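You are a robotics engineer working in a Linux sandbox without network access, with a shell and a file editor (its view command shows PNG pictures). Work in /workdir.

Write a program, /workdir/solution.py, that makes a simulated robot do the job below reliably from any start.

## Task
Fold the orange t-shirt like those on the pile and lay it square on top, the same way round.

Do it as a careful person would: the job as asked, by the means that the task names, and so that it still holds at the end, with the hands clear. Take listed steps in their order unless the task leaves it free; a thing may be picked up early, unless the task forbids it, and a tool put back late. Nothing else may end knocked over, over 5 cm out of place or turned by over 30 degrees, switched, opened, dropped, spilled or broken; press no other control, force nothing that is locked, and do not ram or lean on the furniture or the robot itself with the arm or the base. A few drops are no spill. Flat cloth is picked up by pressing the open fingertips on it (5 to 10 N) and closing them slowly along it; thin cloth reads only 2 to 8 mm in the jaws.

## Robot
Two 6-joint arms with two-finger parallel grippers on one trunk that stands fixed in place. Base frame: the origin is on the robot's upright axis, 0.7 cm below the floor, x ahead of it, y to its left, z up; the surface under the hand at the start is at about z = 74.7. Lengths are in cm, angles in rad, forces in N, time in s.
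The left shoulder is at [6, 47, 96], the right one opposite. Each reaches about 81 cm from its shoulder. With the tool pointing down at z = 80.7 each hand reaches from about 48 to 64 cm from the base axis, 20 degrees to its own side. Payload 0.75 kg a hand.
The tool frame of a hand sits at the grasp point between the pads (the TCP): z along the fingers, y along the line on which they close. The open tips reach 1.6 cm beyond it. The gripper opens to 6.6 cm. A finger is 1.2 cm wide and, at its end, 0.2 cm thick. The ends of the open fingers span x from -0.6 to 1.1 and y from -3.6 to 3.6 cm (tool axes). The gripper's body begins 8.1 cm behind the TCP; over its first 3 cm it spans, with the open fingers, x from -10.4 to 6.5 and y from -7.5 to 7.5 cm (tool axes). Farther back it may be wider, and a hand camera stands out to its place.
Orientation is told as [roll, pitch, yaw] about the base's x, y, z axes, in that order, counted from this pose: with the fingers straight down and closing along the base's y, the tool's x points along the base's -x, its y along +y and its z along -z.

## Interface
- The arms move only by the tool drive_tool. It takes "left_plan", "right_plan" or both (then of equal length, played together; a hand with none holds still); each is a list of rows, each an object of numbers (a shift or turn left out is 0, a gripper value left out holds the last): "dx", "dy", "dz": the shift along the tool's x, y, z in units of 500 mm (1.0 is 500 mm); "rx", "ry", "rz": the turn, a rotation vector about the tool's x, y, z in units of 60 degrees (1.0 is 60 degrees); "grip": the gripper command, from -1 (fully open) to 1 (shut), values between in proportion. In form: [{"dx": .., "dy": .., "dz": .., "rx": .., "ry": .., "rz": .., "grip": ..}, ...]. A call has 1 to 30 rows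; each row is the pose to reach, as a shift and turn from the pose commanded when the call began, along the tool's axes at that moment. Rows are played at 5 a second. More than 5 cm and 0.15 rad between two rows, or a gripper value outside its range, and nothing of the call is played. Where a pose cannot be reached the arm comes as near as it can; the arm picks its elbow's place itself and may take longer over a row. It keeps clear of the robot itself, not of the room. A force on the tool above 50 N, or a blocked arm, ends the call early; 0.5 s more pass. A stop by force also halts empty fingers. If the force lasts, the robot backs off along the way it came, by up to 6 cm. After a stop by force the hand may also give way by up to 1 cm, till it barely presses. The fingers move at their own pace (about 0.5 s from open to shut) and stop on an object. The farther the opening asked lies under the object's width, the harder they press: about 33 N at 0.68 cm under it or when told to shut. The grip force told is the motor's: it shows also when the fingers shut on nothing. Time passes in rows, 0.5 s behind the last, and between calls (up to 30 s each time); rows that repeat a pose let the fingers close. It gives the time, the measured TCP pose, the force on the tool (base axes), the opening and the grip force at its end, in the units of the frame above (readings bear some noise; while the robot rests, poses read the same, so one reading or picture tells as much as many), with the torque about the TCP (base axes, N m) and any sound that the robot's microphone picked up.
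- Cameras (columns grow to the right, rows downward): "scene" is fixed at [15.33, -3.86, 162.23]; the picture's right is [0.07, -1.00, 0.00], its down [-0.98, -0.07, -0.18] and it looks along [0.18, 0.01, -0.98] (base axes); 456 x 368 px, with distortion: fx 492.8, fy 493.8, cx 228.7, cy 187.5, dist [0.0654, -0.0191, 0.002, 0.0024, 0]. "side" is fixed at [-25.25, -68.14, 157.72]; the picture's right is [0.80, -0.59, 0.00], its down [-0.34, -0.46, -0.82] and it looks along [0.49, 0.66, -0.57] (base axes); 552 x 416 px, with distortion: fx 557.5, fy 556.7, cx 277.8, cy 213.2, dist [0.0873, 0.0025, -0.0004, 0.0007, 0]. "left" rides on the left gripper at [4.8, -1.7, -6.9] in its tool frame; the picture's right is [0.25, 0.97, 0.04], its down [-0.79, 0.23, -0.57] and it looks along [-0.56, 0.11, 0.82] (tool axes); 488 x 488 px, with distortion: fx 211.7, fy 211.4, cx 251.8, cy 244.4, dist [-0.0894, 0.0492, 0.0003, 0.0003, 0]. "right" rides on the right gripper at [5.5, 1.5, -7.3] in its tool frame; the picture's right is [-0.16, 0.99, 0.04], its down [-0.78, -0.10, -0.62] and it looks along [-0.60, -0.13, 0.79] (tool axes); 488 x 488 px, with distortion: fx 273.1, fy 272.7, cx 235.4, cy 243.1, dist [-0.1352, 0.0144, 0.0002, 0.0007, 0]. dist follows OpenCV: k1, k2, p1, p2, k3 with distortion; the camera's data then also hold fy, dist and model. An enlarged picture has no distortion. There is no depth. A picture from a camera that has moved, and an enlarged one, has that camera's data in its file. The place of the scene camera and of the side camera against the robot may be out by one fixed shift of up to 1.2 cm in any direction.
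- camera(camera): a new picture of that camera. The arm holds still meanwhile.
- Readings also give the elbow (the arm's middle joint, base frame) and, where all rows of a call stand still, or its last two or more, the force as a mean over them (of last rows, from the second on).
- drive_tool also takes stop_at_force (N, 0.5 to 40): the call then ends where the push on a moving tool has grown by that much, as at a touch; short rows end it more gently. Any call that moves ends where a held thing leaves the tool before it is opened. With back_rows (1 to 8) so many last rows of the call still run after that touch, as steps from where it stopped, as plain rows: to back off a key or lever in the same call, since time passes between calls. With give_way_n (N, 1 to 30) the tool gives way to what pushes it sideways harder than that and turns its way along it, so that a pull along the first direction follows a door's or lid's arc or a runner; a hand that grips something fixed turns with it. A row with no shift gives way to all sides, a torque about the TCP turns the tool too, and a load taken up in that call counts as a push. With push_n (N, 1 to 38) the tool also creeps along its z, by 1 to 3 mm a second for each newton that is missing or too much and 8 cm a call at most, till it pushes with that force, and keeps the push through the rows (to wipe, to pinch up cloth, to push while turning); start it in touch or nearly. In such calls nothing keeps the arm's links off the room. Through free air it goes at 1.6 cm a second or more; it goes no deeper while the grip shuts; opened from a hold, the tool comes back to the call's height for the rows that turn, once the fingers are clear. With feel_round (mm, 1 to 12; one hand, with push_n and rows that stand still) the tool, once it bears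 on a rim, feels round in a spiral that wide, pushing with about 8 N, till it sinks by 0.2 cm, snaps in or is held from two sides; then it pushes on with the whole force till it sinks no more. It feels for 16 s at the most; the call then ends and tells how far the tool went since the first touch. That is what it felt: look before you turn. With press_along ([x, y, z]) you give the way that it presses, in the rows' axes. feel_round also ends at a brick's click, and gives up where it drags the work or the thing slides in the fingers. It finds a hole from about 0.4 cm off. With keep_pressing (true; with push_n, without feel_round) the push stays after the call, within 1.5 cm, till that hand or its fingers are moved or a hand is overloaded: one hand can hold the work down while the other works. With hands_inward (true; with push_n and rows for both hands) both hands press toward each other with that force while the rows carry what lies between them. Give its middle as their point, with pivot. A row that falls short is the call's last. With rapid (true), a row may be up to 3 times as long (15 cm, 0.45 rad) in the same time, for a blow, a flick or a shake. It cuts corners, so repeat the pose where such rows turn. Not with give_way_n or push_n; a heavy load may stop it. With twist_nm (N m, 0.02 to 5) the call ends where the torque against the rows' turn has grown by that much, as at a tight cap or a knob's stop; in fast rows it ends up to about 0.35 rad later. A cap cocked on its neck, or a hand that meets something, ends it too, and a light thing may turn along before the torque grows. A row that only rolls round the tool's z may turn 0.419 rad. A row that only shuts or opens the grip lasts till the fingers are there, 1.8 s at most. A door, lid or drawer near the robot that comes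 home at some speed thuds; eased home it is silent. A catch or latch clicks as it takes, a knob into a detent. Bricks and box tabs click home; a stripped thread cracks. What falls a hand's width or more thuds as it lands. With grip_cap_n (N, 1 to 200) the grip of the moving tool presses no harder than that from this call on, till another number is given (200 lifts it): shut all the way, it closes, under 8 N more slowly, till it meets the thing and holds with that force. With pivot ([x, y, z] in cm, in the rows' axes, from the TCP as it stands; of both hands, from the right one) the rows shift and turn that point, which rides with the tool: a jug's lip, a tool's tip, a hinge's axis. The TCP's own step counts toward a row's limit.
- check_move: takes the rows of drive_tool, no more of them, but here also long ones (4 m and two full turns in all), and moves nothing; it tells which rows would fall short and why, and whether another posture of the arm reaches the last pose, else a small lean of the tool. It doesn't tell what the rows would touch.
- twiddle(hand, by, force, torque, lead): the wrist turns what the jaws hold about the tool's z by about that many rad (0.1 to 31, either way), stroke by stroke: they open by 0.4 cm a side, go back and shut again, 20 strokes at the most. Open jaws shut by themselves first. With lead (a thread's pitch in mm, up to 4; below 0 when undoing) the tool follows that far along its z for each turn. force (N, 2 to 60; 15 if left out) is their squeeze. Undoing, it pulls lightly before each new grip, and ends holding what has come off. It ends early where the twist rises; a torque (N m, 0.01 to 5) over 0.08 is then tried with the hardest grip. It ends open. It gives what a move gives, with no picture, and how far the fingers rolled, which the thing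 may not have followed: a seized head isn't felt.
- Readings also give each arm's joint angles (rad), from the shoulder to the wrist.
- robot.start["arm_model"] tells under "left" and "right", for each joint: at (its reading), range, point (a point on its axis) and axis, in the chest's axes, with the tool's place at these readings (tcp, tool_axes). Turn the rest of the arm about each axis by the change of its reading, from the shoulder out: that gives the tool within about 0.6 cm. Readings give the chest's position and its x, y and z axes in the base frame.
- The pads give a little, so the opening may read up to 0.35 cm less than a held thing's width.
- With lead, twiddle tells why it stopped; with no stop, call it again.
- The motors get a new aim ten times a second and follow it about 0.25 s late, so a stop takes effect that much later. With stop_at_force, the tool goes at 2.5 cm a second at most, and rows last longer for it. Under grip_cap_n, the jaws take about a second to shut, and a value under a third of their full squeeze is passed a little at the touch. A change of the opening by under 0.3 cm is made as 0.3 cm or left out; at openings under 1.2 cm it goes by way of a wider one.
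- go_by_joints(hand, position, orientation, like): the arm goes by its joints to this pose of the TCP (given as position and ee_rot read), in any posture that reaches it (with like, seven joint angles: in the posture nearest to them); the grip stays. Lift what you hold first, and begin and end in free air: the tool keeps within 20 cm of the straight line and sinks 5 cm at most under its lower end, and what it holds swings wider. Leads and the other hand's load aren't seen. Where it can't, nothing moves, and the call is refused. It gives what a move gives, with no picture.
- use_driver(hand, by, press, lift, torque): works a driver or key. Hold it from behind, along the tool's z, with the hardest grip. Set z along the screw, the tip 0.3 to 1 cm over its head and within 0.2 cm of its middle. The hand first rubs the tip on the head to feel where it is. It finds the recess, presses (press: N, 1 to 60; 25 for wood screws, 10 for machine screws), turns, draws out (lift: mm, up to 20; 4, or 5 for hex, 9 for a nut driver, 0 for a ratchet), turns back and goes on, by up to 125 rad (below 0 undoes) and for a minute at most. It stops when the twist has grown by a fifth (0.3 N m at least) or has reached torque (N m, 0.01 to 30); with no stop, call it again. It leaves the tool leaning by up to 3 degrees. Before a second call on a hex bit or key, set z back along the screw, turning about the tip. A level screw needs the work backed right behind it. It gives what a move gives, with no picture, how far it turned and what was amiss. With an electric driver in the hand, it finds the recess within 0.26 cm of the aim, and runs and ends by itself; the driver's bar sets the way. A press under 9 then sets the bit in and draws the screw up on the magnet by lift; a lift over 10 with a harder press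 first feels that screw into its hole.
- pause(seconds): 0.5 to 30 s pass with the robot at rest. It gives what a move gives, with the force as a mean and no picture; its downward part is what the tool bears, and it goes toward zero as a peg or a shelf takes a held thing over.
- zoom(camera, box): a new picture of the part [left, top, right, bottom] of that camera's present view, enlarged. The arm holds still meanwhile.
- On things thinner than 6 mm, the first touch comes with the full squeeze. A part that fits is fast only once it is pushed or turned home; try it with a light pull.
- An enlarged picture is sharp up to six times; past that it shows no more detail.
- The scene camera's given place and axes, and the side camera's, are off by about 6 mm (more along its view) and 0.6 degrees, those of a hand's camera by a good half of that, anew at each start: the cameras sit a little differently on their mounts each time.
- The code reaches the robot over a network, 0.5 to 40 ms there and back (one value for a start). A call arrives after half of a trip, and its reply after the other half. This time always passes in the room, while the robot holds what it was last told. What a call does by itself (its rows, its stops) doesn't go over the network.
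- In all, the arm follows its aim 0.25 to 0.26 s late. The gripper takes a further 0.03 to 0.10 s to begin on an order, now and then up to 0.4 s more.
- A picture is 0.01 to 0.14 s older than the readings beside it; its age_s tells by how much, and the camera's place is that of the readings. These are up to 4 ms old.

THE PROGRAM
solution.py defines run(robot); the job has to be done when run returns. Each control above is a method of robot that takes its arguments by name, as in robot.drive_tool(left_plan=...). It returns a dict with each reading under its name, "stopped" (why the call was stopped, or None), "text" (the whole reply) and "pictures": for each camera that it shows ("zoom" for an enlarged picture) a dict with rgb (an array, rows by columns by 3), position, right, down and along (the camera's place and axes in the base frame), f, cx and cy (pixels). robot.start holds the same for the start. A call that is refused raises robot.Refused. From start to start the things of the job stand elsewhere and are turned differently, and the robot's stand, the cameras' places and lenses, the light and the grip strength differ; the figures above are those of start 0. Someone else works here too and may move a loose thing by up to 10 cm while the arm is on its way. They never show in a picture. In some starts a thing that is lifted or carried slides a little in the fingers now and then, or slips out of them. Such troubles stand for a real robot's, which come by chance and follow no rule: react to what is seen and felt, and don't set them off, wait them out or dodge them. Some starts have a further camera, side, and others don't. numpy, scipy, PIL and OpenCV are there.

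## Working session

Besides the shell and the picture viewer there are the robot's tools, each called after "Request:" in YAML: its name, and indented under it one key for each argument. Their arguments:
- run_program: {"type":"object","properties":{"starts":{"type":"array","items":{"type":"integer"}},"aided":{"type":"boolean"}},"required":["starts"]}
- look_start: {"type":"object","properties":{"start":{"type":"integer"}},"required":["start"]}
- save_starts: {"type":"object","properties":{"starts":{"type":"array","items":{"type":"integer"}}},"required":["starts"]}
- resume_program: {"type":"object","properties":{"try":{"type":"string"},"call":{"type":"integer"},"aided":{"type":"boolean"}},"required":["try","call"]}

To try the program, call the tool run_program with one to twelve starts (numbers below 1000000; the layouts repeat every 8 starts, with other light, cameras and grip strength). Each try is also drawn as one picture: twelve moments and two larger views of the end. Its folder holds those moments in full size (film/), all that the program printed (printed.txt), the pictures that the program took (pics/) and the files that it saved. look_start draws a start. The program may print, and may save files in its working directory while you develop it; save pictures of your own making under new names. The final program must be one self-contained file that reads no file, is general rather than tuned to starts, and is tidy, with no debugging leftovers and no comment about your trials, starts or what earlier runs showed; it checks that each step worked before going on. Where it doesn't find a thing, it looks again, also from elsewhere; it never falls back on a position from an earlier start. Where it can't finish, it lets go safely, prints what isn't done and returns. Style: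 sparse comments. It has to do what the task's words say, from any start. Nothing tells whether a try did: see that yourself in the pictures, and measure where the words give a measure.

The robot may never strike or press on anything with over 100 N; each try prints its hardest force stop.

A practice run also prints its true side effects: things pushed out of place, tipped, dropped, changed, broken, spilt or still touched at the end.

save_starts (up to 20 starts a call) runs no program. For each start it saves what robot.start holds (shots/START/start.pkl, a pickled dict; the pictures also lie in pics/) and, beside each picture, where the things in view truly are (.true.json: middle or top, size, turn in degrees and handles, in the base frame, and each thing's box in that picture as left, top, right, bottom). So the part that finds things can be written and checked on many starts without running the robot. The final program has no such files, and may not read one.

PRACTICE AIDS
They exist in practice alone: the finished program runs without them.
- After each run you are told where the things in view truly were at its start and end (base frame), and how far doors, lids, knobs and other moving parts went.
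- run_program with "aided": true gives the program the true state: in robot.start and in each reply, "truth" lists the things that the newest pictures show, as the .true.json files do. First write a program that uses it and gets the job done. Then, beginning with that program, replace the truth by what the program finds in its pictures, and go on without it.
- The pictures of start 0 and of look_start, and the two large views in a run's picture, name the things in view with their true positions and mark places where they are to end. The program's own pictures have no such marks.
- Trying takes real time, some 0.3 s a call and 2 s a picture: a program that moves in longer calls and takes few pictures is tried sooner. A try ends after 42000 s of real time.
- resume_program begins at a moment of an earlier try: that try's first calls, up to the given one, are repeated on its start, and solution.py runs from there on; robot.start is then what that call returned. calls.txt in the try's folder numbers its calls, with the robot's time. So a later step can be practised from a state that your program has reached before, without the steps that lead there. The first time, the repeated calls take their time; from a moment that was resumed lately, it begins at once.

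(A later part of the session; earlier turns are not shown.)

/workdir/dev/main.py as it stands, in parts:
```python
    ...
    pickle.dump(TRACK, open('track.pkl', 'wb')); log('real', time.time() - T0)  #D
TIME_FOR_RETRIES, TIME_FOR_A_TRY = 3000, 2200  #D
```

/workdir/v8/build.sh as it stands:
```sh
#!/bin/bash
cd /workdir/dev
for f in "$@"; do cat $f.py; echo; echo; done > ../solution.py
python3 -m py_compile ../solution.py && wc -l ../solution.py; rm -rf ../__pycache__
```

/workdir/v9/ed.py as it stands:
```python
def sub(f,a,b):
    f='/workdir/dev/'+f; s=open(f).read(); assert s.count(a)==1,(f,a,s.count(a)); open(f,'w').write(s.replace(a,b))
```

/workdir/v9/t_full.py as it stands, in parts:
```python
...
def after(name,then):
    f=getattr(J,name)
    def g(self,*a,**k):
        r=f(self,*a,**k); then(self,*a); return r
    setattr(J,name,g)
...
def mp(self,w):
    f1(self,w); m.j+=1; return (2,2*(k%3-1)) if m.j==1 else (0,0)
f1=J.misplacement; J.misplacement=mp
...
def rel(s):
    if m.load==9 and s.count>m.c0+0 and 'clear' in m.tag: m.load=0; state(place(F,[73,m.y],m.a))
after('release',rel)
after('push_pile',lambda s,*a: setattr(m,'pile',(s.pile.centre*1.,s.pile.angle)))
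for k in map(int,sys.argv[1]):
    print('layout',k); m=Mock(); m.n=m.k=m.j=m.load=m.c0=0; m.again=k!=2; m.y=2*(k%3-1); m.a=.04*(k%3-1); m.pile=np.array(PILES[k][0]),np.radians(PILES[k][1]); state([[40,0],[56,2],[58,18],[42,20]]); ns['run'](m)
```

```bash
cd /workdir/dev; cat ed.py; PYTHONPATH=. python3 - <<'E'
from ed import sub
sub('t_full.py',"return (2,2*(k%3-1)) if m.j==1 else (0,0)","return (2,2*(k%3-1),1,.3) if m.j==1 else (0,0,0,0)")
sub('t_full.py',"'clear' in m.tag","getattr(m,'clearing',0)")
sub('t_full.py',"after('release',rel)","""after('release',rel)
f2=J.clear_pile
def cp(self): m.clearing=1; f2(self); m.clearing=0
J.clear_pile=cp""")
E
./build.sh motion vision scene shirt job unfold fold stack main; time timeout 560 python3 t_full.py 2; grep -v '^  [lr] ' /tmp/mock/log.txt | grep -E 'DO |AIM|CHECK|MISPL|SETBACK|FAILED|PASSED|Trace|Error|load|PRE|DONE' | cut -c1-200
```

```text
def sub(f,a,b):
    f='/workdir/dev/'+f; s=open(f).read(); assert s.count(a)==1,(f,a,s.count(a)); open(f,'w').write(s.replace(a,b))
1784 ../solution.py
layout 2
DO loosen
DO loosen
DO lay_taut
DO open_out
DO fold
AIM [ 4.    0.   -0.06]
MISPLACED lime [-0.34  0.46   nan] waist 0.8 sides [ 9.76 -9.05] [ 9.76 -9.05] bounds [-0.08  0.79] [False False]
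AIM [ 2.   -3.14 -0.3 ]
MISPLACED lime [-0.34  0.46   nan] waist 0.8 sides [ 9.76 -9.05] [ 9.76 -9.05] bounds [-0.08  0.79] [False False]
CHECK [-0.84 -0.59] [ 0.   -1.88] [-0.74  0.46  0.    0.46] [9. 9. 0.]
SETBACK the shirt does not lie evenly
load 1.0
load 0.0
DO open_out
DO fold
AIM [ 4.    0.   -0.06]
MISPLACED lime [-0.35  0.44   nan] waist 0.7 sides [ 9.71 -9.09] [ 9.71 -9.09] bounds [-0.12  0.74] [False False]
CHECK [-0.88 -0.55] [ 0.05 -1.75] [-0.75  0.44  0.    0.44] [2. 2. 0.]
PASSED
DONE
real	2m43.952s
user	3m33.822s
sys	0m2.250s
```

```bash
cd /workdir/dev; PYTHONPATH=. python3 - <<'E'
from ed import sub
sub('main.py',"= 3000, 2200  #D","= 6500, 2000  #D")
E
./build.sh motion vision scene shirt job unfold fold stack main; mkdir -p ../v10; cp *.py ../v10/
for d in ../runs/055_*; do echo $d $(grep -E '^LOOK' $d/log.txt | awk '{printf "%s:%s ", $3, $NF}'); done | cut -c1-520
```

```text
1784 ../solution.py
../runs/055_start144 survey:108 room:160 open:416 trail:608 open:975 trail:1143 open:1424 open:1706 face:1866 open:1914 half:2248 strip:2529 drawn:2667 packet:2825 packet:3016 packet:3175 lain:3961 lain:4448 lain:4883 top:5124 top:5243 top:5352 pushed:5481 pushed:5543
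../runs/055_start145 survey:110 room:161 open:408 open:705 trail:912 open:1269 trail:1414 open:1677 open:1985 face:2121 across:2276 open:2573 half:2905 strip:3180 drawn:3310 packet:3471 packet:3647 packet:3812 lain:4585 lain:4974 top:5245 top:5355 top:5465 pushed:5576
../runs/055_start146 survey:113 room:165 open:457 trail:647 open:1011 trail:1182 open:1465 trail:1565 open:1881 face:2106 open:2151 half:2510 open:2526 open:2777 open:2969 face:3138 open:3187 face:3356 open:3393 face:3582 open:3675 trail:3785 open:4030 trail:4145 open:4359 trail:4462 open:4743 open:4928 trail:5031 pushed:5289
../runs/055_start147 survey:110 open:529 trail:828 open:1258 open:1501 face:1671 open:1763 half:2049 strip:2323 drawn:2431 packet:2549 packet:2788 packet:2900 lain:3548 lain:3907 top:4213 top:4357 top:4513 pushed:4710 pushed:4828
../runs/055_start148 survey:100 room:158 open:476 trail:712 open:1176 trail:1322 open:1641 open:1907 face:2042 open:2115 half:2490 open:2506 open:2732 trail:2869 open:3148 trail:3241 open:3480 face:3626 open:3664 face:3827 open:3873 half:4205 open:4221 open:4412 trail:4527 open:4756 trail:4854 open:5096 pushed:5336
../runs/055_start149 survey:103 room:170 open:484 trail:651 open:1035 face:1243 across:1411 open:1785 half:2100 strip:2391 drawn:2519 packet:2699 packet:2858 packet:2983 lain:3789 lain:4222 lain:4654 top:4926 top:5050 top:5165 pushed:5286 pushed:5363
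../runs/055_start150 survey:109 room:156 open:469 trail:685 open:1097 open:1370 face:1519 open:1562 face:1775 open:1828 face:1992 open:2059 open:2241 face:2415 open:2466 face:2638 open:2705 open:2892 face:3015 open:3055 face:3212 open:3252 face:3416 open:3469 open:3642 face:3773 open:3832 face:4009 open:4046 face:4220 open:4261 open:4450 face:4588 open:4639 face:4805 open:4849 face:5034 open:5086 pushed:5269
../runs/055_start151 survey:123 open:530 trail:717 open:1167 open:1426 across:1673 open:2000 face:2177 open:2228 half:2512 strip:2812 drawn:2919 packet:3052 packet:3253 packet:3393 lain:4265 lain:4752 top:5062 top:5211 top:5339 pushed:5503 pushed:5566
../runs/055_start152 survey:115 room:162 open:439 trail:608 open:1066 open:1375 trail:1515 open:1873 open:2062 trail:2202 open:2468 open:2680 face:2838 open:2878 half:3216 open:3231 open:3449 face:3600 open:3644 half:3970 strip:4220 drawn:4345 packet:4523 packet:4712 open:4727 room:4772 open:4980 pushed:5288
../runs/055_start153 survey:107 room:169 open:467 trail:680 open:1126 trail:1299 open:1563 open:1882 face:2027 across:2179 open:2462 half:2803 strip:3048 drawn:3182 packet:3337 open:3353 open:3598 trail:3733 open:4000 open:4237 face:4391 across:4540 open:4808 half:5090 strip:5324 drawn:5401 packet:5492 pushed:5538
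../runs/055_start154 survey:121 room:173 open:466 trail:669 open:1049 trail:1233 open:1522 face:1723 across:1888 open:2209 face:2395 open:2439 half:2799 strip:3044 drawn:3196 packet:3359 packet:3558 packet:3701 lain:4636 lain:5110 top:5378 top:5482 top:5576 pushed:5668
../runs/055_start155 survey:108 open:428 trail:644 open:1014 trail:1191 open:1504 face:1680 across:1844 open:2124 half:2460 strip:2736 drawn:2843 packet:2983 packet:3187 packet:3354 lain:4215 lain:4700 top:5006 top:5138 top:5270 pushed:5444 pushed:5492
```

Request:
run_program:
  starts: [156,157,158,159,160,161,162,163,164,165,166,167]
  aided: true

```text
start 156: the program ran to its end; ended at 1343 s after 1287 calls; force stops 0; side effects: none; picture: runs/056_start156/film.png
truly, at the start (base frame, cm): orange t-shirt middle [45.6, -8.2, 76.7], its own corners (two of the hem, then the upper outer ends) [[37.5, -8.2, 74.1], [39.8, -16.2, 74.3], [44.6, -17.0, 74.0], [40.2, 1.5, 74.0]], the middle of its top edge [56.5, -9.6, 75.2], 20% lying open; folded orange t-shirt middle [38.6, -38.0, 78.9]; folded orange t-shirt middle [39.0, -38.4, 76.8]; folded orange t-shirt middle [38.9, -37.6, 74.9]
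truly, at the end (base frame, cm): orange t-shirt middle [51.4, -2.1, 74.7], its own corners (two of the hem, then the upper outer ends) [[29.6, -12.5, 76.8], [31.7, 15.7, 75.1], [60.6, 1.8, 76.8], [58.8, -11.8, 74.9]], the middle of its top edge [73.3, -0.9, 74.1], 65% lying open; folded orange t-shirt middle [38.8, -37.4, 78.0]; folded orange t-shirt middle [39.6, -37.7, 76.3]; folded orange t-shirt middle [39.7, -36.7, 74.7]
Not done: the shirt is not folded

start 157: the program ran to its end; ended at 1183 s after 1114 calls; force stops 0; side effects: none; picture: runs/056_start157/film.png
truly, at the start (base frame, cm): orange t-shirt middle [46.9, 9.9, 76.9], its own corners (two of the hem, then the upper outer ends) [[41.6, 13.6, 74.0], [47.7, 13.1, 75.9], [52.3, 3.9, 73.9], [41.3, 17.0, 73.9]], the middle of its top edge [58.8, 10.7, 74.0], 20% lying open; folded orange t-shirt middle [53.8, -19.8, 78.7]; folded orange t-shirt middle [53.7, -20.4, 76.7]; folded orange t-shirt middle [54.3, -19.7, 74.8]
truly, at the end (base frame, cm): orange t-shirt middle [53.0, -19.6, 80.1], its own corners (two of the hem, then the upper outer ends) [[63.5, -14.8, 79.8], [63.9, -23.2, 81.2], [50.9, -15.8, 80.5], [50.3, -13.4, 79.8]], the middle of its top edge [62.8, -18.0, 80.4], 25% lying open

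start 158: the program ran to its end; ended at 592 s after 563 calls; force stops 0; side effects: none; picture: runs/056_start158/film.png
truly, at the start (base frame, cm): orange t-shirt middle [45.7, 2.9, 76.5], its own corners (two of the hem, then the upper outer ends) [[43.1, -0.5, 74.3], [47.3, -4.7, 78.2], [45.1, -8.5, 73.4], [38.2, 10.2, 73.4]], the middle of its top edge [55.0, 0.5, 74.3], 17% lying open; folded orange t-shirt middle [50.9, -34.5, 78.2]; folded orange t-shirt middle [51.0, -35.1, 76.2]; folded orange t-shirt middle [51.3, -34.3, 74.2]
truly, at the end (base frame, cm): orange t-shirt middle [48.0, -34.8, 79.8], its own corners (two of the hem, then the upper outer ends) [[58.3, -30.2, 79.8], [59.3, -39.3, 80.4], [50.8, -37.0, 78.1], [47.3, -31.3, 78.2]], the middle of its top edge [59.6, -32.1, 79.4], 27% lying open; folded orange t-shirt middle [50.2, -34.4, 77.6]; folded orange t-shirt middle [50.7, -34.6, 75.8]; folded orange t-shirt middle [51.2, -33.6, 74.1]

start 159: the program ran to its end; ended at 598 s after 554 calls; force stops 0; side effects: none; picture: runs/056_start159/film.png
truly, at the start (base frame, cm): orange t-shirt middle [39.3, 1.6, 76.5], its own corners (two of the hem, then the upper outer ends) [[33.2, 1.2, 73.3], [40.7, -3.5, 73.6], [42.7, -4.0, 73.3], [35.6, 7.8, 73.3]], the middle of its top edge [49.4, -0.1, 73.3], 17% lying open; folded orange t-shirt middle [42.7, -45.1, 78.1]; folded orange t-shirt middle [42.9, -45.6, 76.1]; folded orange t-shirt middle [43.0, -44.8, 74.1]
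truly, at the end (base frame, cm): orange t-shirt middle [39.1, -46.1, 79.9], its own corners (two of the hem, then the upper outer ends) [[48.0, -39.4, 80.4], [49.2, -42.8, 80.1], [40.0, -44.1, 79.1], [32.9, -41.1, 80.4]], the middle of its top edge [47.4, -39.6, 81.1], 26% lying open; folded orange t-shirt middle [41.2, -44.8, 77.6]; folded orange t-shirt middle [41.4, -45.6, 75.7]; folded orange t-shirt middle [41.5, -44.9, 74.0]

start 160: the program ran to its end; ended at 1396 s after 1329 calls; force stops 0; side effects: none; picture: runs/056_start160/film.png
truly, at the start (base frame, cm): orange t-shirt middle [36.0, -4.8, 77.7], its own corners (two of the hem, then the upper outer ends) [[29.8, -14.2, 75.1], [33.1, -11.2, 75.5], [38.4, -14.7, 74.8], [31.3, 5.5, 74.8]], the middle of its top edge [42.5, -12.8, 74.9], 20% lying open; folded orange t-shirt middle [49.4, -36.4, 79.6]; folded orange t-shirt middle [49.6, -36.9, 77.6]; folded orange t-shirt middle [49.8, -36.1, 75.7]
truly, at the end (base frame, cm): orange t-shirt middle [47.6, -39.3, 81.4], its own corners (two of the hem, then the upper outer ends) [[59.2, -35.1, 82.9], [60.7, -43.0, 79.4], [45.7, -36.5, 81.6], [40.5, -37.2, 81.1]], the middle of its top edge [57.7, -36.9, 83.1], 26% lying open; folded orange t-shirt middle [46.0, -38.4, 79.0]; folded orange t-shirt middle [46.5, -38.6, 77.2]; folded orange t-shirt middle [46.9, -37.7, 75.5]
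Not done: the shirt sticks out from the pile

start 161: the program ran to its end; ended at 1387 s after 1301 calls; force stops 0; side effects: none; picture: runs/056_start161/film.png
truly, at the start (base frame, cm): orange t-shirt middle [43.9, 1.9, 77.3], its own corners (two of the hem, then the upper outer ends) [[42.5, -13.1, 75.9], [45.7, -8.1, 75.0], [44.4, -4.9, 74.8], [36.4, 12.9, 74.8]], the middle of its top edge [54.6, 3.9, 75.9], 23% lying open; folded orange t-shirt middle [48.4, -26.4, 79.7]; folded orange t-shirt middle [48.0, -26.9, 77.6]; folded orange t-shirt middle [48.8, -26.7, 75.7]
truly, at the end (base frame, cm): orange t-shirt middle [46.7, -24.7, 81.0], its own corners (two of the hem, then the upper outer ends) [[56.9, -27.2, 80.6], [57.1, -32.3, 81.5], [41.4, -22.1, 80.0], [49.4, -26.3, 80.0]], the middle of its top edge [56.5, -28.9, 82.1], 24% lying open; folded orange t-shirt middle [47.4, -25.9, 78.8]; folded orange t-shirt middle [47.3, -26.0, 77.1]; folded orange t-shirt middle [48.2, -25.6, 75.5]
Not done: the shirt does not lie square

start 162: the program ran to its end; ended at 985 s after 937 calls; force stops 0; side effects: none; picture: runs/056_start162/film.png
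truly, at the start (base frame, cm): orange t-shirt middle [48.5, 8.8, 76.8], its own corners (two of the hem, then the upper outer ends) [[40.3, 12.6, 73.9], [44.9, 7.5, 73.8], [47.3, 2.6, 73.8], [38.9, 19.5, 73.8]], the middle of its top edge [59.2, 7.5, 75.0], 19% lying open; folded orange t-shirt middle [41.8, -33.2, 78.6]; folded orange t-shirt middle [42.2, -33.7, 76.6]; folded orange t-shirt middle [42.1, -32.8, 74.7]
truly, at the end (base frame, cm): orange t-shirt middle [41.2, -34.8, 80.4], its own corners (two of the hem, then the upper outer ends) [[47.9, -27.4, 80.6], [50.9, -29.5, 81.0], [38.7, -39.1, 79.9], [35.3, -36.0, 80.6]], the middle of its top edge [49.5, -28.1, 82.1], 24% lying open; folded orange t-shirt middle [41.2, -34.4, 78.0]; folded orange t-shirt middle [41.8, -34.6, 76.2]; folded orange t-shirt middle [41.9, -33.6, 74.5]

start 163: the program ran to its end; ended at 654 s after 610 calls; force stops 0; side effects: none; picture: runs/056_start163/film.png
truly, at the start (base frame, cm): orange t-shirt middle [43.2, -4.3, 77.4], its own corners (two of the hem, then the upper outer ends) [[35.9, -6.6, 74.2], [41.8, -4.7, 75.2], [45.5, -12.7, 74.1], [37.5, 5.4, 74.1]], the middle of its top edge [54.5, -9.6, 74.7], 17% lying open; folded orange t-shirt middle [47.0, -44.6, 78.9]; folded orange t-shirt middle [46.4, -44.6, 76.9]; folded orange t-shirt middle [47.1, -45.1, 74.9]
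truly, at the end (base frame, cm): orange t-shirt middle [46.0, -41.3, 80.3], its own corners (two of the hem, then the upper outer ends) [[49.2, -53.0, 81.1], [40.7, -54.1, 81.2], [40.4, -41.4, 79.4], [49.9, -33.8, 80.9]], the middle of its top edge [46.9, -52.2, 80.4], 25% lying open; folded orange t-shirt middle [46.0, -42.6, 78.2]; folded orange t-shirt middle [45.4, -43.1, 76.4]; folded orange t-shirt middle [46.0, -43.9, 74.8]

start 164: the program ran to its end; ended at 630 s after 592 calls; force stops 0; side effects: none; picture: runs/056_start164/film.png
truly, at the start (base frame, cm): orange t-shirt middle [45.6, -8.2, 76.7], its own corners (two of the hem, then the upper outer ends) [[37.5, -8.3, 74.1], [39.8, -16.2, 74.3], [44.5, -17.0, 74.0], [40.2, 1.5, 74.0]], the middle of its top edge [56.4, -9.7, 75.2], 20% lying open; folded orange t-shirt middle [38.6, -38.0, 78.9]; folded orange t-shirt middle [39.0, -38.4, 76.8]; folded orange t-shirt middle [38.9, -37.6, 74.9]
truly, at the end (base frame, cm): orange t-shirt middle [37.7, -37.6, 80.5], its own corners (two of the hem, then the upper outer ends) [[41.7, -25.4, 80.4], [51.2, -33.3, 79.8], [34.4, -45.9, 80.8], [38.8, -36.7, 78.8]], the middle of its top edge [46.0, -30.3, 80.5], 26% lying open; folded orange t-shirt middle [38.0, -37.7, 78.2]; folded orange t-shirt middle [38.5, -37.8, 76.4]; folded orange t-shirt middle [38.5, -36.8, 74.7]

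start 165: the program ran to its end; ended at 557 s after 527 calls; force stops 0; side effects: none; picture: runs/056_start165/film.png
truly, at the start (base frame, cm): orange t-shirt middle [46.9, 9.9, 76.9], its own corners (two of the hem, then the upper outer ends) [[41.6, 13.6, 74.0], [47.7, 13.1, 75.9], [52.3, 3.9, 73.9], [41.3, 17.0, 73.9]], the middle of its top edge [58.8, 10.7, 74.0], 20% lying open; folded orange t-shirt middle [53.8, -19.8, 78.7]; folded orange t-shirt middle [53.7, -20.4, 76.7]; folded orange t-shirt middle [54.3, -19.7, 74.8]
truly, at the end (base frame, cm): orange t-shirt middle [54.1, -19.4, 80.6], its own corners (two of the hem, then the upper outer ends) [[65.2, -15.6, 80.5], [65.3, -22.0, 80.0], [55.1, -19.9, 80.8], [46.3, -14.8, 80.3]], the middle of its top edge [64.0, -18.3, 81.5], 24% lying open

start 166: the program ran to its end; ended at 598 s after 552 calls; force stops 0; side effects: none; picture: runs/056_start166/film.png
truly, at the start (base frame, cm): orange t-shirt middle [45.7, 2.9, 76.5], its own corners (two of the hem, then the upper outer ends) [[43.1, -0.5, 74.3], [47.3, -4.7, 78.2], [45.1, -8.5, 73.4], [38.2, 10.2, 73.4]], the middle of its top edge [55.0, 0.5, 74.3], 17% lying open; folded orange t-shirt middle [50.9, -34.5, 78.2]
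truly, at the end (base frame, cm): orange t-shirt middle [47.9, -35.4, 79.6], its own corners (two of the hem, then the upper outer ends) [[58.1, -30.6, 80.0], [59.1, -36.9, 79.6], [45.2, -33.3, 80.7], [46.5, -36.5, 78.7]], the middle of its top edge [59.9, -33.5, 80.6], 27% lying open; folded orange t-shirt middle [50.0, -34.9, 77.5]; folded orange t-shirt middle [50.3, -35.0, 75.7]; folded orange t-shirt middle [50.9, -34.1, 74.1]

start 167: the program ran to its end; ended at 673 s after 606 calls; force stops 0; side effects: none; picture: runs/056_start167/film.png
truly, at the start (base frame, cm): orange t-shirt middle [39.3, 1.6, 76.5], its own corners (two of the hem, then the upper outer ends) [[33.2, 1.2, 73.3], [40.7, -3.5, 73.6], [42.7, -4.0, 73.3], [35.6, 7.8, 73.3]], the middle of its top edge [49.4, -0.1, 73.3], 17% lying open; folded orange t-shirt middle [42.7, -45.1, 78.1]; folded orange t-shirt middle [42.9, -45.6, 76.1]; folded orange t-shirt middle [43.0, -44.8, 74.1]
truly, at the end (base frame, cm): orange t-shirt middle [40.0, -47.1, 79.7], its own corners (two of the hem, then the upper outer ends) [[48.2, -38.1, 79.4], [51.6, -44.8, 79.5], [38.5, -51.0, 79.5], [35.8, -44.8, 78.6]], the middle of its top edge [49.5, -41.8, 79.8], 26% lying open; folded orange t-shirt middle [41.2, -44.9, 77.6]; folded orange t-shirt middle [41.4, -45.7, 75.7]; folded orange t-shirt middle [41.6, -44.8, 74.0]
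```

```bash
cd /workdir/dev; for d in ../runs/056_*; do echo; echo $d $(grep -E '^LOOK' $d/log.txt | awk '{printf "%s ", substr($3,1,2)} END {print $NF}'); grep -E '^(CHECK|PRE|AIM|SETBACK|MISSED|FAILED|PASSED|MISPLACED|load|Traceback)' $d/log.txt | cut -c1-75; done
```

```text
../runs/056_start156 su ro op tr op fa op fa op fa op op tr op fa op ha st dr pa pa pa pa la la to to to to to op ro op tr op tr op fa op fa op fa op op tr op fa op fa op pu 8539
MISSED
AIM [ 3.4   0.   -0.06]
MISPLACED lime [ 1.41 -1.82 -0.06] waist -0.3 sides [ 9.44 -9.29] [  9.45 -
AIM [ 1.99  1.5  -0.01]
MISPLACED lime [ 0.05 -0.55 -0.04] waist 0.2 sides [ 9.44 -9.29] [ 10.68 -1
CHECK [-0.6  1.2] [-0.36  1.52] [-0.48 -0.56 -0.04 -1.04] [2.25 5.25 0.34]
PRE the shirt does not lie evenly
CHECK [-0.4   1.97] [-0.16  1.52] [-0.41 -0.48 -0.02 -0.72] [1.65 5.25 0.24
PRE the shirt sticks out from the pile
CHECK [-0.63  2.29] [0.15 1.3 ] [-0.44  0.2   0.04  0.68] [1.65 5.1  0.24]
SETBACK the shirt sticks out from the pile
load 0.9889036583251459
load 0.0015026296018031556
SETBACK a hand has no hold of the cloth
FAILED the shirt is not folded

../runs/056_start157 su ro op tr op fa op fa op ha st dr pa pa pa la la to to to to op ro op tr op fa ac op ha st dr pa pa pa la to to pu 7788
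SETBACK an arm could not follow
AIM [ 5.    0.   -0.06]
MISPLACED lime [ 2.1  -1.35 -0.02] waist -0.0 sides [ 9.66 -9.21] [10.8  na
AIM [ 2.9   0.74 -0.04]
MISPLACED lime [-0.07 -0.87 -0.04] waist 0.9 sides [ 9.66 -9.21] [11.66   n
CHECK [-1.05  2.1 ] [1.51 1.18] [-0.66 -0.77 -0.07 -1.61] [2.1  5.1  0.31]
PRE the shirt sticks out from the pile
CHECK [-1.05  3.07] [2.07 1.16] [-1.24  1.28  0.05  1.88] [1.35 4.2  0.16]
SETBACK the shirt sticks out from the pile
load 0.995290780141844
load 0.00028368794326241134
AIM [ 4.9   0.   -0.06]
MISPLACED lime [ 0.41 -1.25  0.08] waist -0.6 sides [ 9.87 -8.93] [  9.87 -
CHECK [ 1.35 -0.11] [-0.    1.53] [ 0.79 -1.16  0.06 -0.44] [2.25 4.95 0.28
CHECK [1.36 0.06] [-0.03  1.52] [ 0.93 -0.73  0.1   0.47] [2.4  4.8  0.19]
PASSED

../runs/056_start158 su ro op tr op fa ac op fa op ha st dr pa pa pa la la to pu 4764
AIM [ 5.2   0.   -0.06]
MISPLACED lime [-1.19  2.08 -0.06] waist 1.4 sides [8.65  nan] [11.79   nan
AIM [ 6.39 -1.05 -0.01]
MISPLACED lime [-0.42  0.69 -0.04] waist 0.6 sides [8.65  nan] [11.05   nan
CHECK [-0.63  0.99] [1.96 1.59] [-0.78  0.53 -0.04  0.05] [1.8  4.8  0.21]
PASSED

../runs/056_start159 su op tr op tr op fa ac op ha st dr pa pa pa la la to to pu 4967
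AIM [ 4.5   0.   -0.06]
MISPLACED lime [ 0.01 -2.52  0.22] waist -3.0 sides [ 9.94 -8.95] [  9.94 -
AIM [ 4.49  0.61 -0.24]
MISPLACED lime [-0.14 -0.75  0.1 ] waist -1.3 sides [ 9.94 -8.95] [  9.87 -
CHECK [-0.26 -0.  ] [0.28 1.78] [-0.39 -0.8   0.1   0.4 ] [1.95 4.8  0.26]
CHECK [-0.19  1.07] [0.47 1.78] [-0.39  0.18  0.17  2.22] [1.65 4.35 0.18]
PASSED

../runs/056_start160 su ro op tr op op tr op tr op tr op op tr op op op fa ac op op op fa op fa op op fa op fa op fa op op tr op tr op op fa ac op ha st dr pa pa pa la la to pu 9449
SETBACK a hand has no hold of the cloth
SETBACK a hand has no hold of the cloth
AIM [ 4.8   0.   -0.06]
MISPLACED lime [0.04 0.06 0.12] waist -0.4 sides [ 8.8  -9.48] [  9.93 -10.
AIM [ 4.76 -0.96 -0.16]
MISPLACED lime [ 0.91 -0.36  0.04] waist -0.6 sides [ 8.8  -9.48] [  9.78 -
CHECK [3.25 0.18] [-0.18  2.89] [ 1.36 -0.75  0.   -0.75] [2.85 4.95 0.21]
SETBACK the shirt sticks out from the pile
FAILED the shirt sticks out from the pile

../runs/056_start161 su ro op tr op op fa ac op ha st dr pa pa pa la la to to to to to op ro op tr op tr op tr op tr op fa ac op ha st dr pa pa pa la la to to pu 9129
AIM [ 4.6   0.   -0.06]
MISPLACED lime [-2.7  -0.53  0.02] waist -0.4 sides [10.35   nan] [10.35   
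AIM [ 7.3   0.27 -0.08]
MISPLACED lime [ 0.08 -0.44  0.  ] waist -0.4 sides [10.35   nan] [10.48   
CHECK [-0.38  0.02] [0.77 2.55] [-0.54 -0.07  0.11  1.25] [1.5  4.95 0.3 ]
PRE the shirt sticks out from the pile
CHECK [-0.67  0.11] [0.79 2.38] [-0.62  0.37  0.14  2.05] [1.2  4.8  0.23]
PRE the shirt sticks out from the pile
CHECK [-0.85  0.6 ] [1.01 2.15] [-1.07  1.48  0.21  4.  ] [1.35 4.35 0.29]
SETBACK the shirt does not lie square
load 0.9868236613400617
load 0.0015138772077375945
AIM [ 4.8   0.   -0.06]
MISPLACED lime [-2.6  -1.61   nan] waist -1.3 sides [10.66   nan] [10.66   
AIM [ 7.4   0.5  -0.13]
MISPLACED lime [ 0.97 -1.13   nan] waist -0.9 sides [10.66   nan] [10.66   
CHECK [2.06 0.04] [0.23 0.69] [ 0.42 -0.57  0.14  1.11] [2.1  5.25 0.22]
CHECK [2.04 1.45] [0.23 0.5 ] [0.54 0.21 0.2  2.61] [1.65 5.1  0.2 ]
SETBACK the shirt does not lie square
FAILED the shirt does not lie square

../runs/056_start162 su ro op op tr op op fa ac op ha st op op tr op tr op tr op fa op ha st dr pa pa pa la la to to pu 7168
SETBACK a hand has no hold of the cloth
SETBACK the sides are not folded to width
AIM [ 4.6   0.   -0.06]
MISPLACED lime [ 0.37  1.85 -0.2 ] waist 2.6 sides [11.01 -7.83] [12.42   n
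AIM [ 4.23 -0.32  0.1 ]
MISPLACED lime [-0.59  0.19 -0.1 ] waist 0.2 sides [11.01 -7.83] [11.35   n
CHECK [0.63 0.9 ] [0.29 0.49] [-0.77  0.3  -0.03 -0.06] [2.85 5.4  0.29]
CHECK [0.89 1.29] [0.26 0.49] [-0.47  0.39  0.01  0.51] [2.4  4.95 0.18]
PASSED

../runs/056_start163 su op tr op op fa ac op ha st dr pa pa pa la la to to to pu pu 5373
AIM [ 5.1   0.   -0.06]
MISPLACED lime [ 0.68  0.71 -0.18] waist 1.6 sides [ 9.21 -9.93] [10.88 -9.
AIM [4.42 0.54 0.08]
MISPLACED lime [ 0.01  0.27 -0.04] waist 1.1 sides [ 9.21 -9.93] [10.41 -9.
CHECK [-0.08  0.67] [ 0.58 -0.26] [-0.32  0.21 -0.06 -0.51] [2.55 4.8  0.32
PRE the shirt does not lie evenly
CHECK [-0.18  0.68] [ 0.4  -0.27] [-0.12  0.1  -0.04 -0.38] [2.1  4.8  0.22
CHECK [-0.18  0.86] [ 0.39 -0.5 ] [-0.19 -0.1  -0.04 -0.58] [1.65 4.65 0.18
PASSED

../runs/056_start164 su ro op tr op tr op tr op op fa op ha st dr pa pa pa la la to pu 5252
AIM [ 5.2   0.   -0.06]
MISPLACED lime [ 0.39 -3.22  0.04] waist -0.9 sides [10.61 -8.11] [ 10.61 -
AIM [ 4.81  1.41 -0.09]
MISPLACED lime [-0.07 -1.33  0.  ] waist 0.7 sides [10.61 -8.11] [10.88 -9.
CHECK [1.29 1.81] [-0.66  0.84] [-0.12 -1.28  0.06 -0.56] [2.25 4.65 0.16]
PASSED

../runs/056_start165 su ro op tr op fa ac op ha st dr pa pa pa la la to pu 4588
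AIM [ 5.4   0.   -0.06]
MISPLACED lime [ 1.12 -1.24   nan] waist -0.2 sides [10.04 -8.83] [ 10.04 -
AIM [ 4.28  0.47 -0.07]
MISPLACED lime [-0.1  -0.49 -0.1 ] waist -0.3 sides [10.04 -8.83] [ 10.24 -
CHECK [1.28 0.94] [0.07 1.15] [-0.06 -0.44 -0.04 -0.92] [2.4  4.65 0.21]
PASSED

../runs/056_start166 su ro op tr op fa ac op ha st dr pa pa pa la la to to pu 5152
AIM [ 5.1   0.   -0.06]
MISPLACED lime [-2.12  0.17 -0.12] waist 1.1 sides [10.96 -7.69] [11.57 -9.
AIM [7.22 0.44 0.04]
MISPLACED lime [ 0.34 -0.2  -0.06] waist 0.2 sides [10.96 -7.69] [11.3  -9.
CHECK [0.54 1.  ] [1.81 0.57] [-0.01 -0.37 -0.06 -1.09] [1.5  5.4  0.22]
CHECK [0.34 1.  ] [1.76 0.41] [-0.02 -0.37 -0.06 -1.09] [1.5  5.25 0.18]
PASSED

../runs/056_start167 su op tr op tr op fa ac op fa op ha st dr pa pa pa la la to to pu 5465
AIM [ 4.9   0.   -0.06]
MISPLACED lime [-0.04 -2.49  0.2 ] waist -1.2 sides [10.53 -8.21] [ 10.53 -
AIM [ 4.94 -0.27 -0.22]
MISPLACED lime [-0.26 -1.69  0.06] waist -0.4 sides [10.53 -8.21] [ 10.53 -
CHECK [-0.44  0.35] [0.49 1.82] [-0.62 -1.79  0.08 -0.83] [1.8  4.95 0.23]
CHECK [-0.61  0.36] [0.65 1.46] [-0.52 -1.47  0.1  -0.27] [1.65 4.2  0.19]
PASSED
```

```bash
cd /workdir/dev; python3 - <<'E'
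import glob,cv2,numpy as np
ims=[]
for d in sorted(glob.glob('../runs/056_*')):
    f=sorted(glob.glob(d+'/snap*_end.jpg'))
    im=cv2.resize(cv2.imread(f[-1]),(380,380)); cv2.putText(im,d[-3:],(5,20),0,.7,(255,255,255),2); ims.append(im)
cv2.imwrite('../m.png',np.vstack([np.hstack(ims[i:i+4]) for i in (0,4,8)]))
E
cat last.py
```

```text
exec(open('/workdir/dev/off.py').read())
import re
# last.py RUN px spec,spec.. [starts]: a column per start; spec = tag:size[:index]; best view
def best(d,c,size,px,h,ang=0):
    V=load_views(d); g=c+np.moveaxis(np.mgrid[size/2:-size/2:px*1j,size/2:-size/2:px*1j],0,-1)@frame(ang); out=[]
    for v in V:
        rays=np.float32(v.rays(g.reshape(-1,2),d['z']+h)).reshape(px,px,3); im=np.zeros((px,px,3),'u1')
        for t in v.tiles:
            u,w=project(t,rays); ok=(u>1)&(w>1)&(u<t['rgb'].shape[1]-2)&(w<t['rgb'].shape[0]-2); im[ok]=cv2.remap(t['rgb'],u,w,cv2.INTER_LINEAR)[ok]
        k=px//8; out.append(((im.max(2)>35)[k:-k,k:-k].mean()-.25*distance(v.origin[:2],c)/(v.origin[2]-d['z'])+.03*(v.tool is None),im))
    return np.ascontiguousarray(max(out,key=lambda o:o[0])[1][...,::-1])
if __name__=='__main__':
  px=int(sys.argv[2]); cols=[]
  for D in sorted(sum((glob.glob(f'/workdir/runs/{r}_*') for r in sys.argv[1].split(',')),[])):
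    k=D.split('start')[-1]
    if sys.argv[4:] and k not in sys.argv[4:]: continue
    fs=sorted(glob.glob(D+'/look*.pkl'),key=lambda f:int(f.split('/look')[1].split('_')[0])); tags=[f.split('_')[-1][:-4] for f in fs]; ims=[]
    for spec in sys.argv[3].split(','):
        tag,size,*i=spec.split(':'); m=[f for f,t,n in zip(fs,tags,tags[1:]+['']) if (t==tag and (n!=tag or tag!='packet')) or (tag=='flat' and t=='open' and n=='half')]
        try: f=m[int(i[0]) if i else -1]
        except IndexError: ims.append(np.zeros((px,px,3),'u1')); continue
        d=pickle.load(open(f,'rb')); mk=np.unpackbits(d['mask']).reshape(GRID.shape[:2])>0
        top=tag in('lain','top','clear','pushed'); c=d['pile']['centre'] if top or not mk.any() else (GRID[mk].max(0)+GRID[mk].min(0))/2
        im=best(d,c,float(size),px,7 if top else 1,d['pile']['angle'] if top else 0); cv2.putText(im,k+' '+f.split('look')[-1][:-4],(2,12),0,.45,(255,255,255),1); ims.append(im)
    if any(i.any() for i in ims): cols.append(np.vstack(ims))
  n=int(os.environ.get('COLS',len(cols))); cols+=[cols[0]*0]*(-len(cols)%n)
  cv2.imwrite('/workdir/m.png',np.vstack([np.hstack(cols[i:i+n]) for i in range(0,len(cols),n)]))
```

View /workdir/m.png

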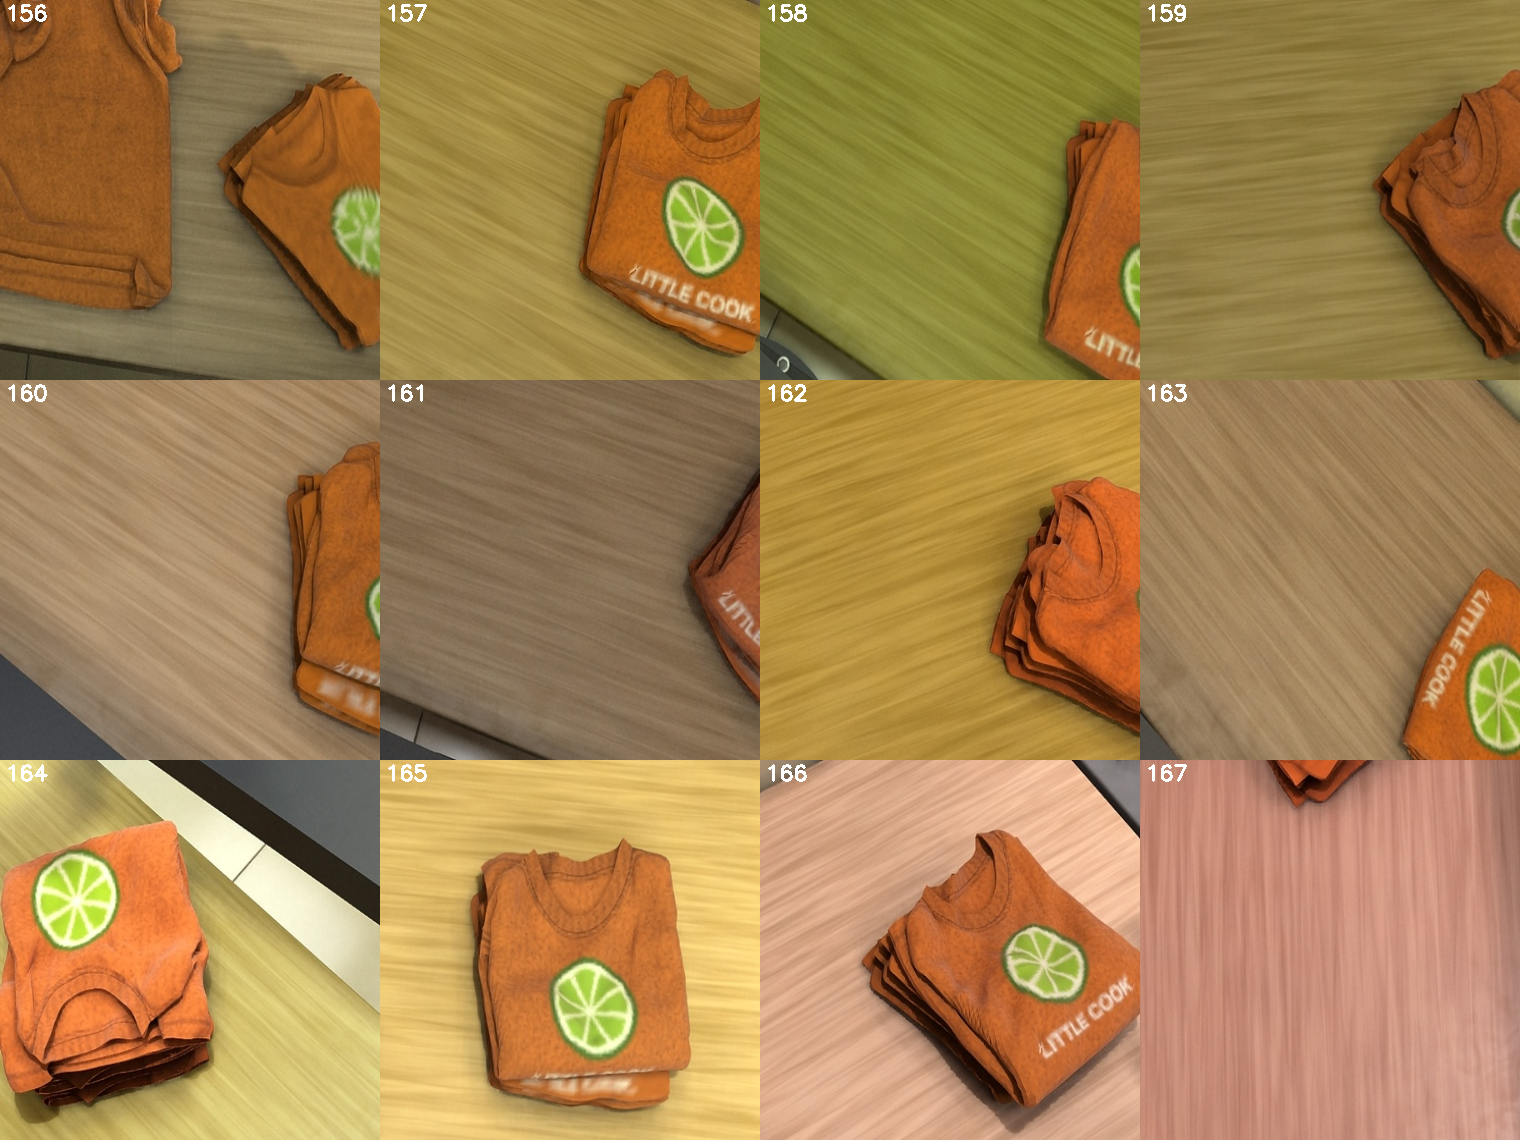

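```bash
cd /workdir/dev; python3 last.py 056 270 packet:32,top:32:0,top:32,pushed:32 156 157 158 159 160 161; cp ../m.png ../m1.png;  python3 last.py 056 270 packet:32,top:32:0,top:32,pushed:32 162 163 164 165 166 167; for d in ../runs/056_*; do echo ${d: -3} $(grep '^ true' $d/log.txt | tail -1); done
```

```text
156 true [[-12.3, 36.5], [-11.1, 19.4], [3.5, 23.2], [3.0, 34.3]] pile [[-9.3, -9.1], [8.8, -9.9], [11.7, 8.4], [-9.1, 9.4]] neck [ 0.72 26.56] thick 3.1
157 true [[-10.2, 9.2], [-7.5, -11.2], [11.9, -7.8], [10.7, 8.6]] pile [[-9.0, 8.8], [-8.8, -9.6], [9.1, -9.3], [11.2, 9.0]] neck [9.81 1.61] thick 3.2
158 true [[-12.2, 9.9], [-12.1, -8.6], [8.9, -10.5], [9.6, 9.0]] pile [[-9.7, 8.0], [-8.2, -10.0], [9.9, -8.7], [10.8, 9.5]] neck [9.67 0.38] thick 3.1
159 true [[-11.5, 9.2], [-11.4, -11.0], [9.2, -9.9], [7.2, 8.6]] pile [[-8.5, 9.7], [-9.7, -8.6], [9.0, -10.1], [12.0, 8.0]] neck [7.94 1.56] thick 3.4
160 true [[-6.3, 10.4], [-9.9, -9.9], [8.9, -14.0], [14.3, 3.7]] pile [[-7.5, 10.4], [-10.5, -7.8], [7.5, -10.9], [12.7, 7.0]] neck [11.1 -3.99] thick 3.5
161 true [[-11.6, -7.7], [11.1, -8.8], [11.6, 7.6], [-9.3, 10.0]] pile [[-10.9, -7.7], [7.2, -10.8], [12.8, 7.0], [-7.0, 10.2]] neck [9.57 0.4 ] thick 4.2
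162 true [[-8.7, 10.2], [-9.5, -9.4], [12.0, -8.6], [9.3, 7.8]] pile [[-9.1, 9.7], [-9.7, -8.6], [8.7, -10.1], [11.9, 8.2]] neck [10.39 -0.75] thick 4.1
163 true [[-9.7, -10.2], [11.0, -8.7], [9.8, 9.5], [-10.9, 8.9]] pile [[-7.8, -9.7], [9.8, -9.2], [10.8, 9.3], [-9.0, 8.8]] neck [9.63 0.5 ] thick 3.2
164 true [[-10.0, 9.7], [-9.0, -9.3], [11.5, -10.5], [12.1, 10.0]] pile [[-8.7, 9.9], [-9.7, -8.7], [8.4, -10.1], [11.8, 8.0]] neck [10.85 -1.03] thick 3.5
165 true [[-8.9, 10.1], [-8.7, -10.1], [9.7, -9.8], [11.6, 9.9]] pile [[-7.9, 9.8], [-9.7, -8.9], [8.3, -10.2], [11.8, 8.0]] neck [10.59 -0.04] thick 4.7
166 true [[-11.3, 10.7], [-12.9, -8.8], [8.3, -10.6], [10.5, 8.5]] pile [[-8.5, 9.6], [-9.3, -8.7], [8.5, -10.0], [11.8, 8.3]] neck [ 9.87 -1.58] thick 2.5
167 true [[-12.0, 8.6], [-10.7, -12.1], [8.9, -10.8], [8.8, 7.3]] pile [[-9.2, 9.5], [-9.0, -8.8], [9.2, -9.7], [11.6, 8.4]] neck [ 8.81 -0.96] thick 3.5
```

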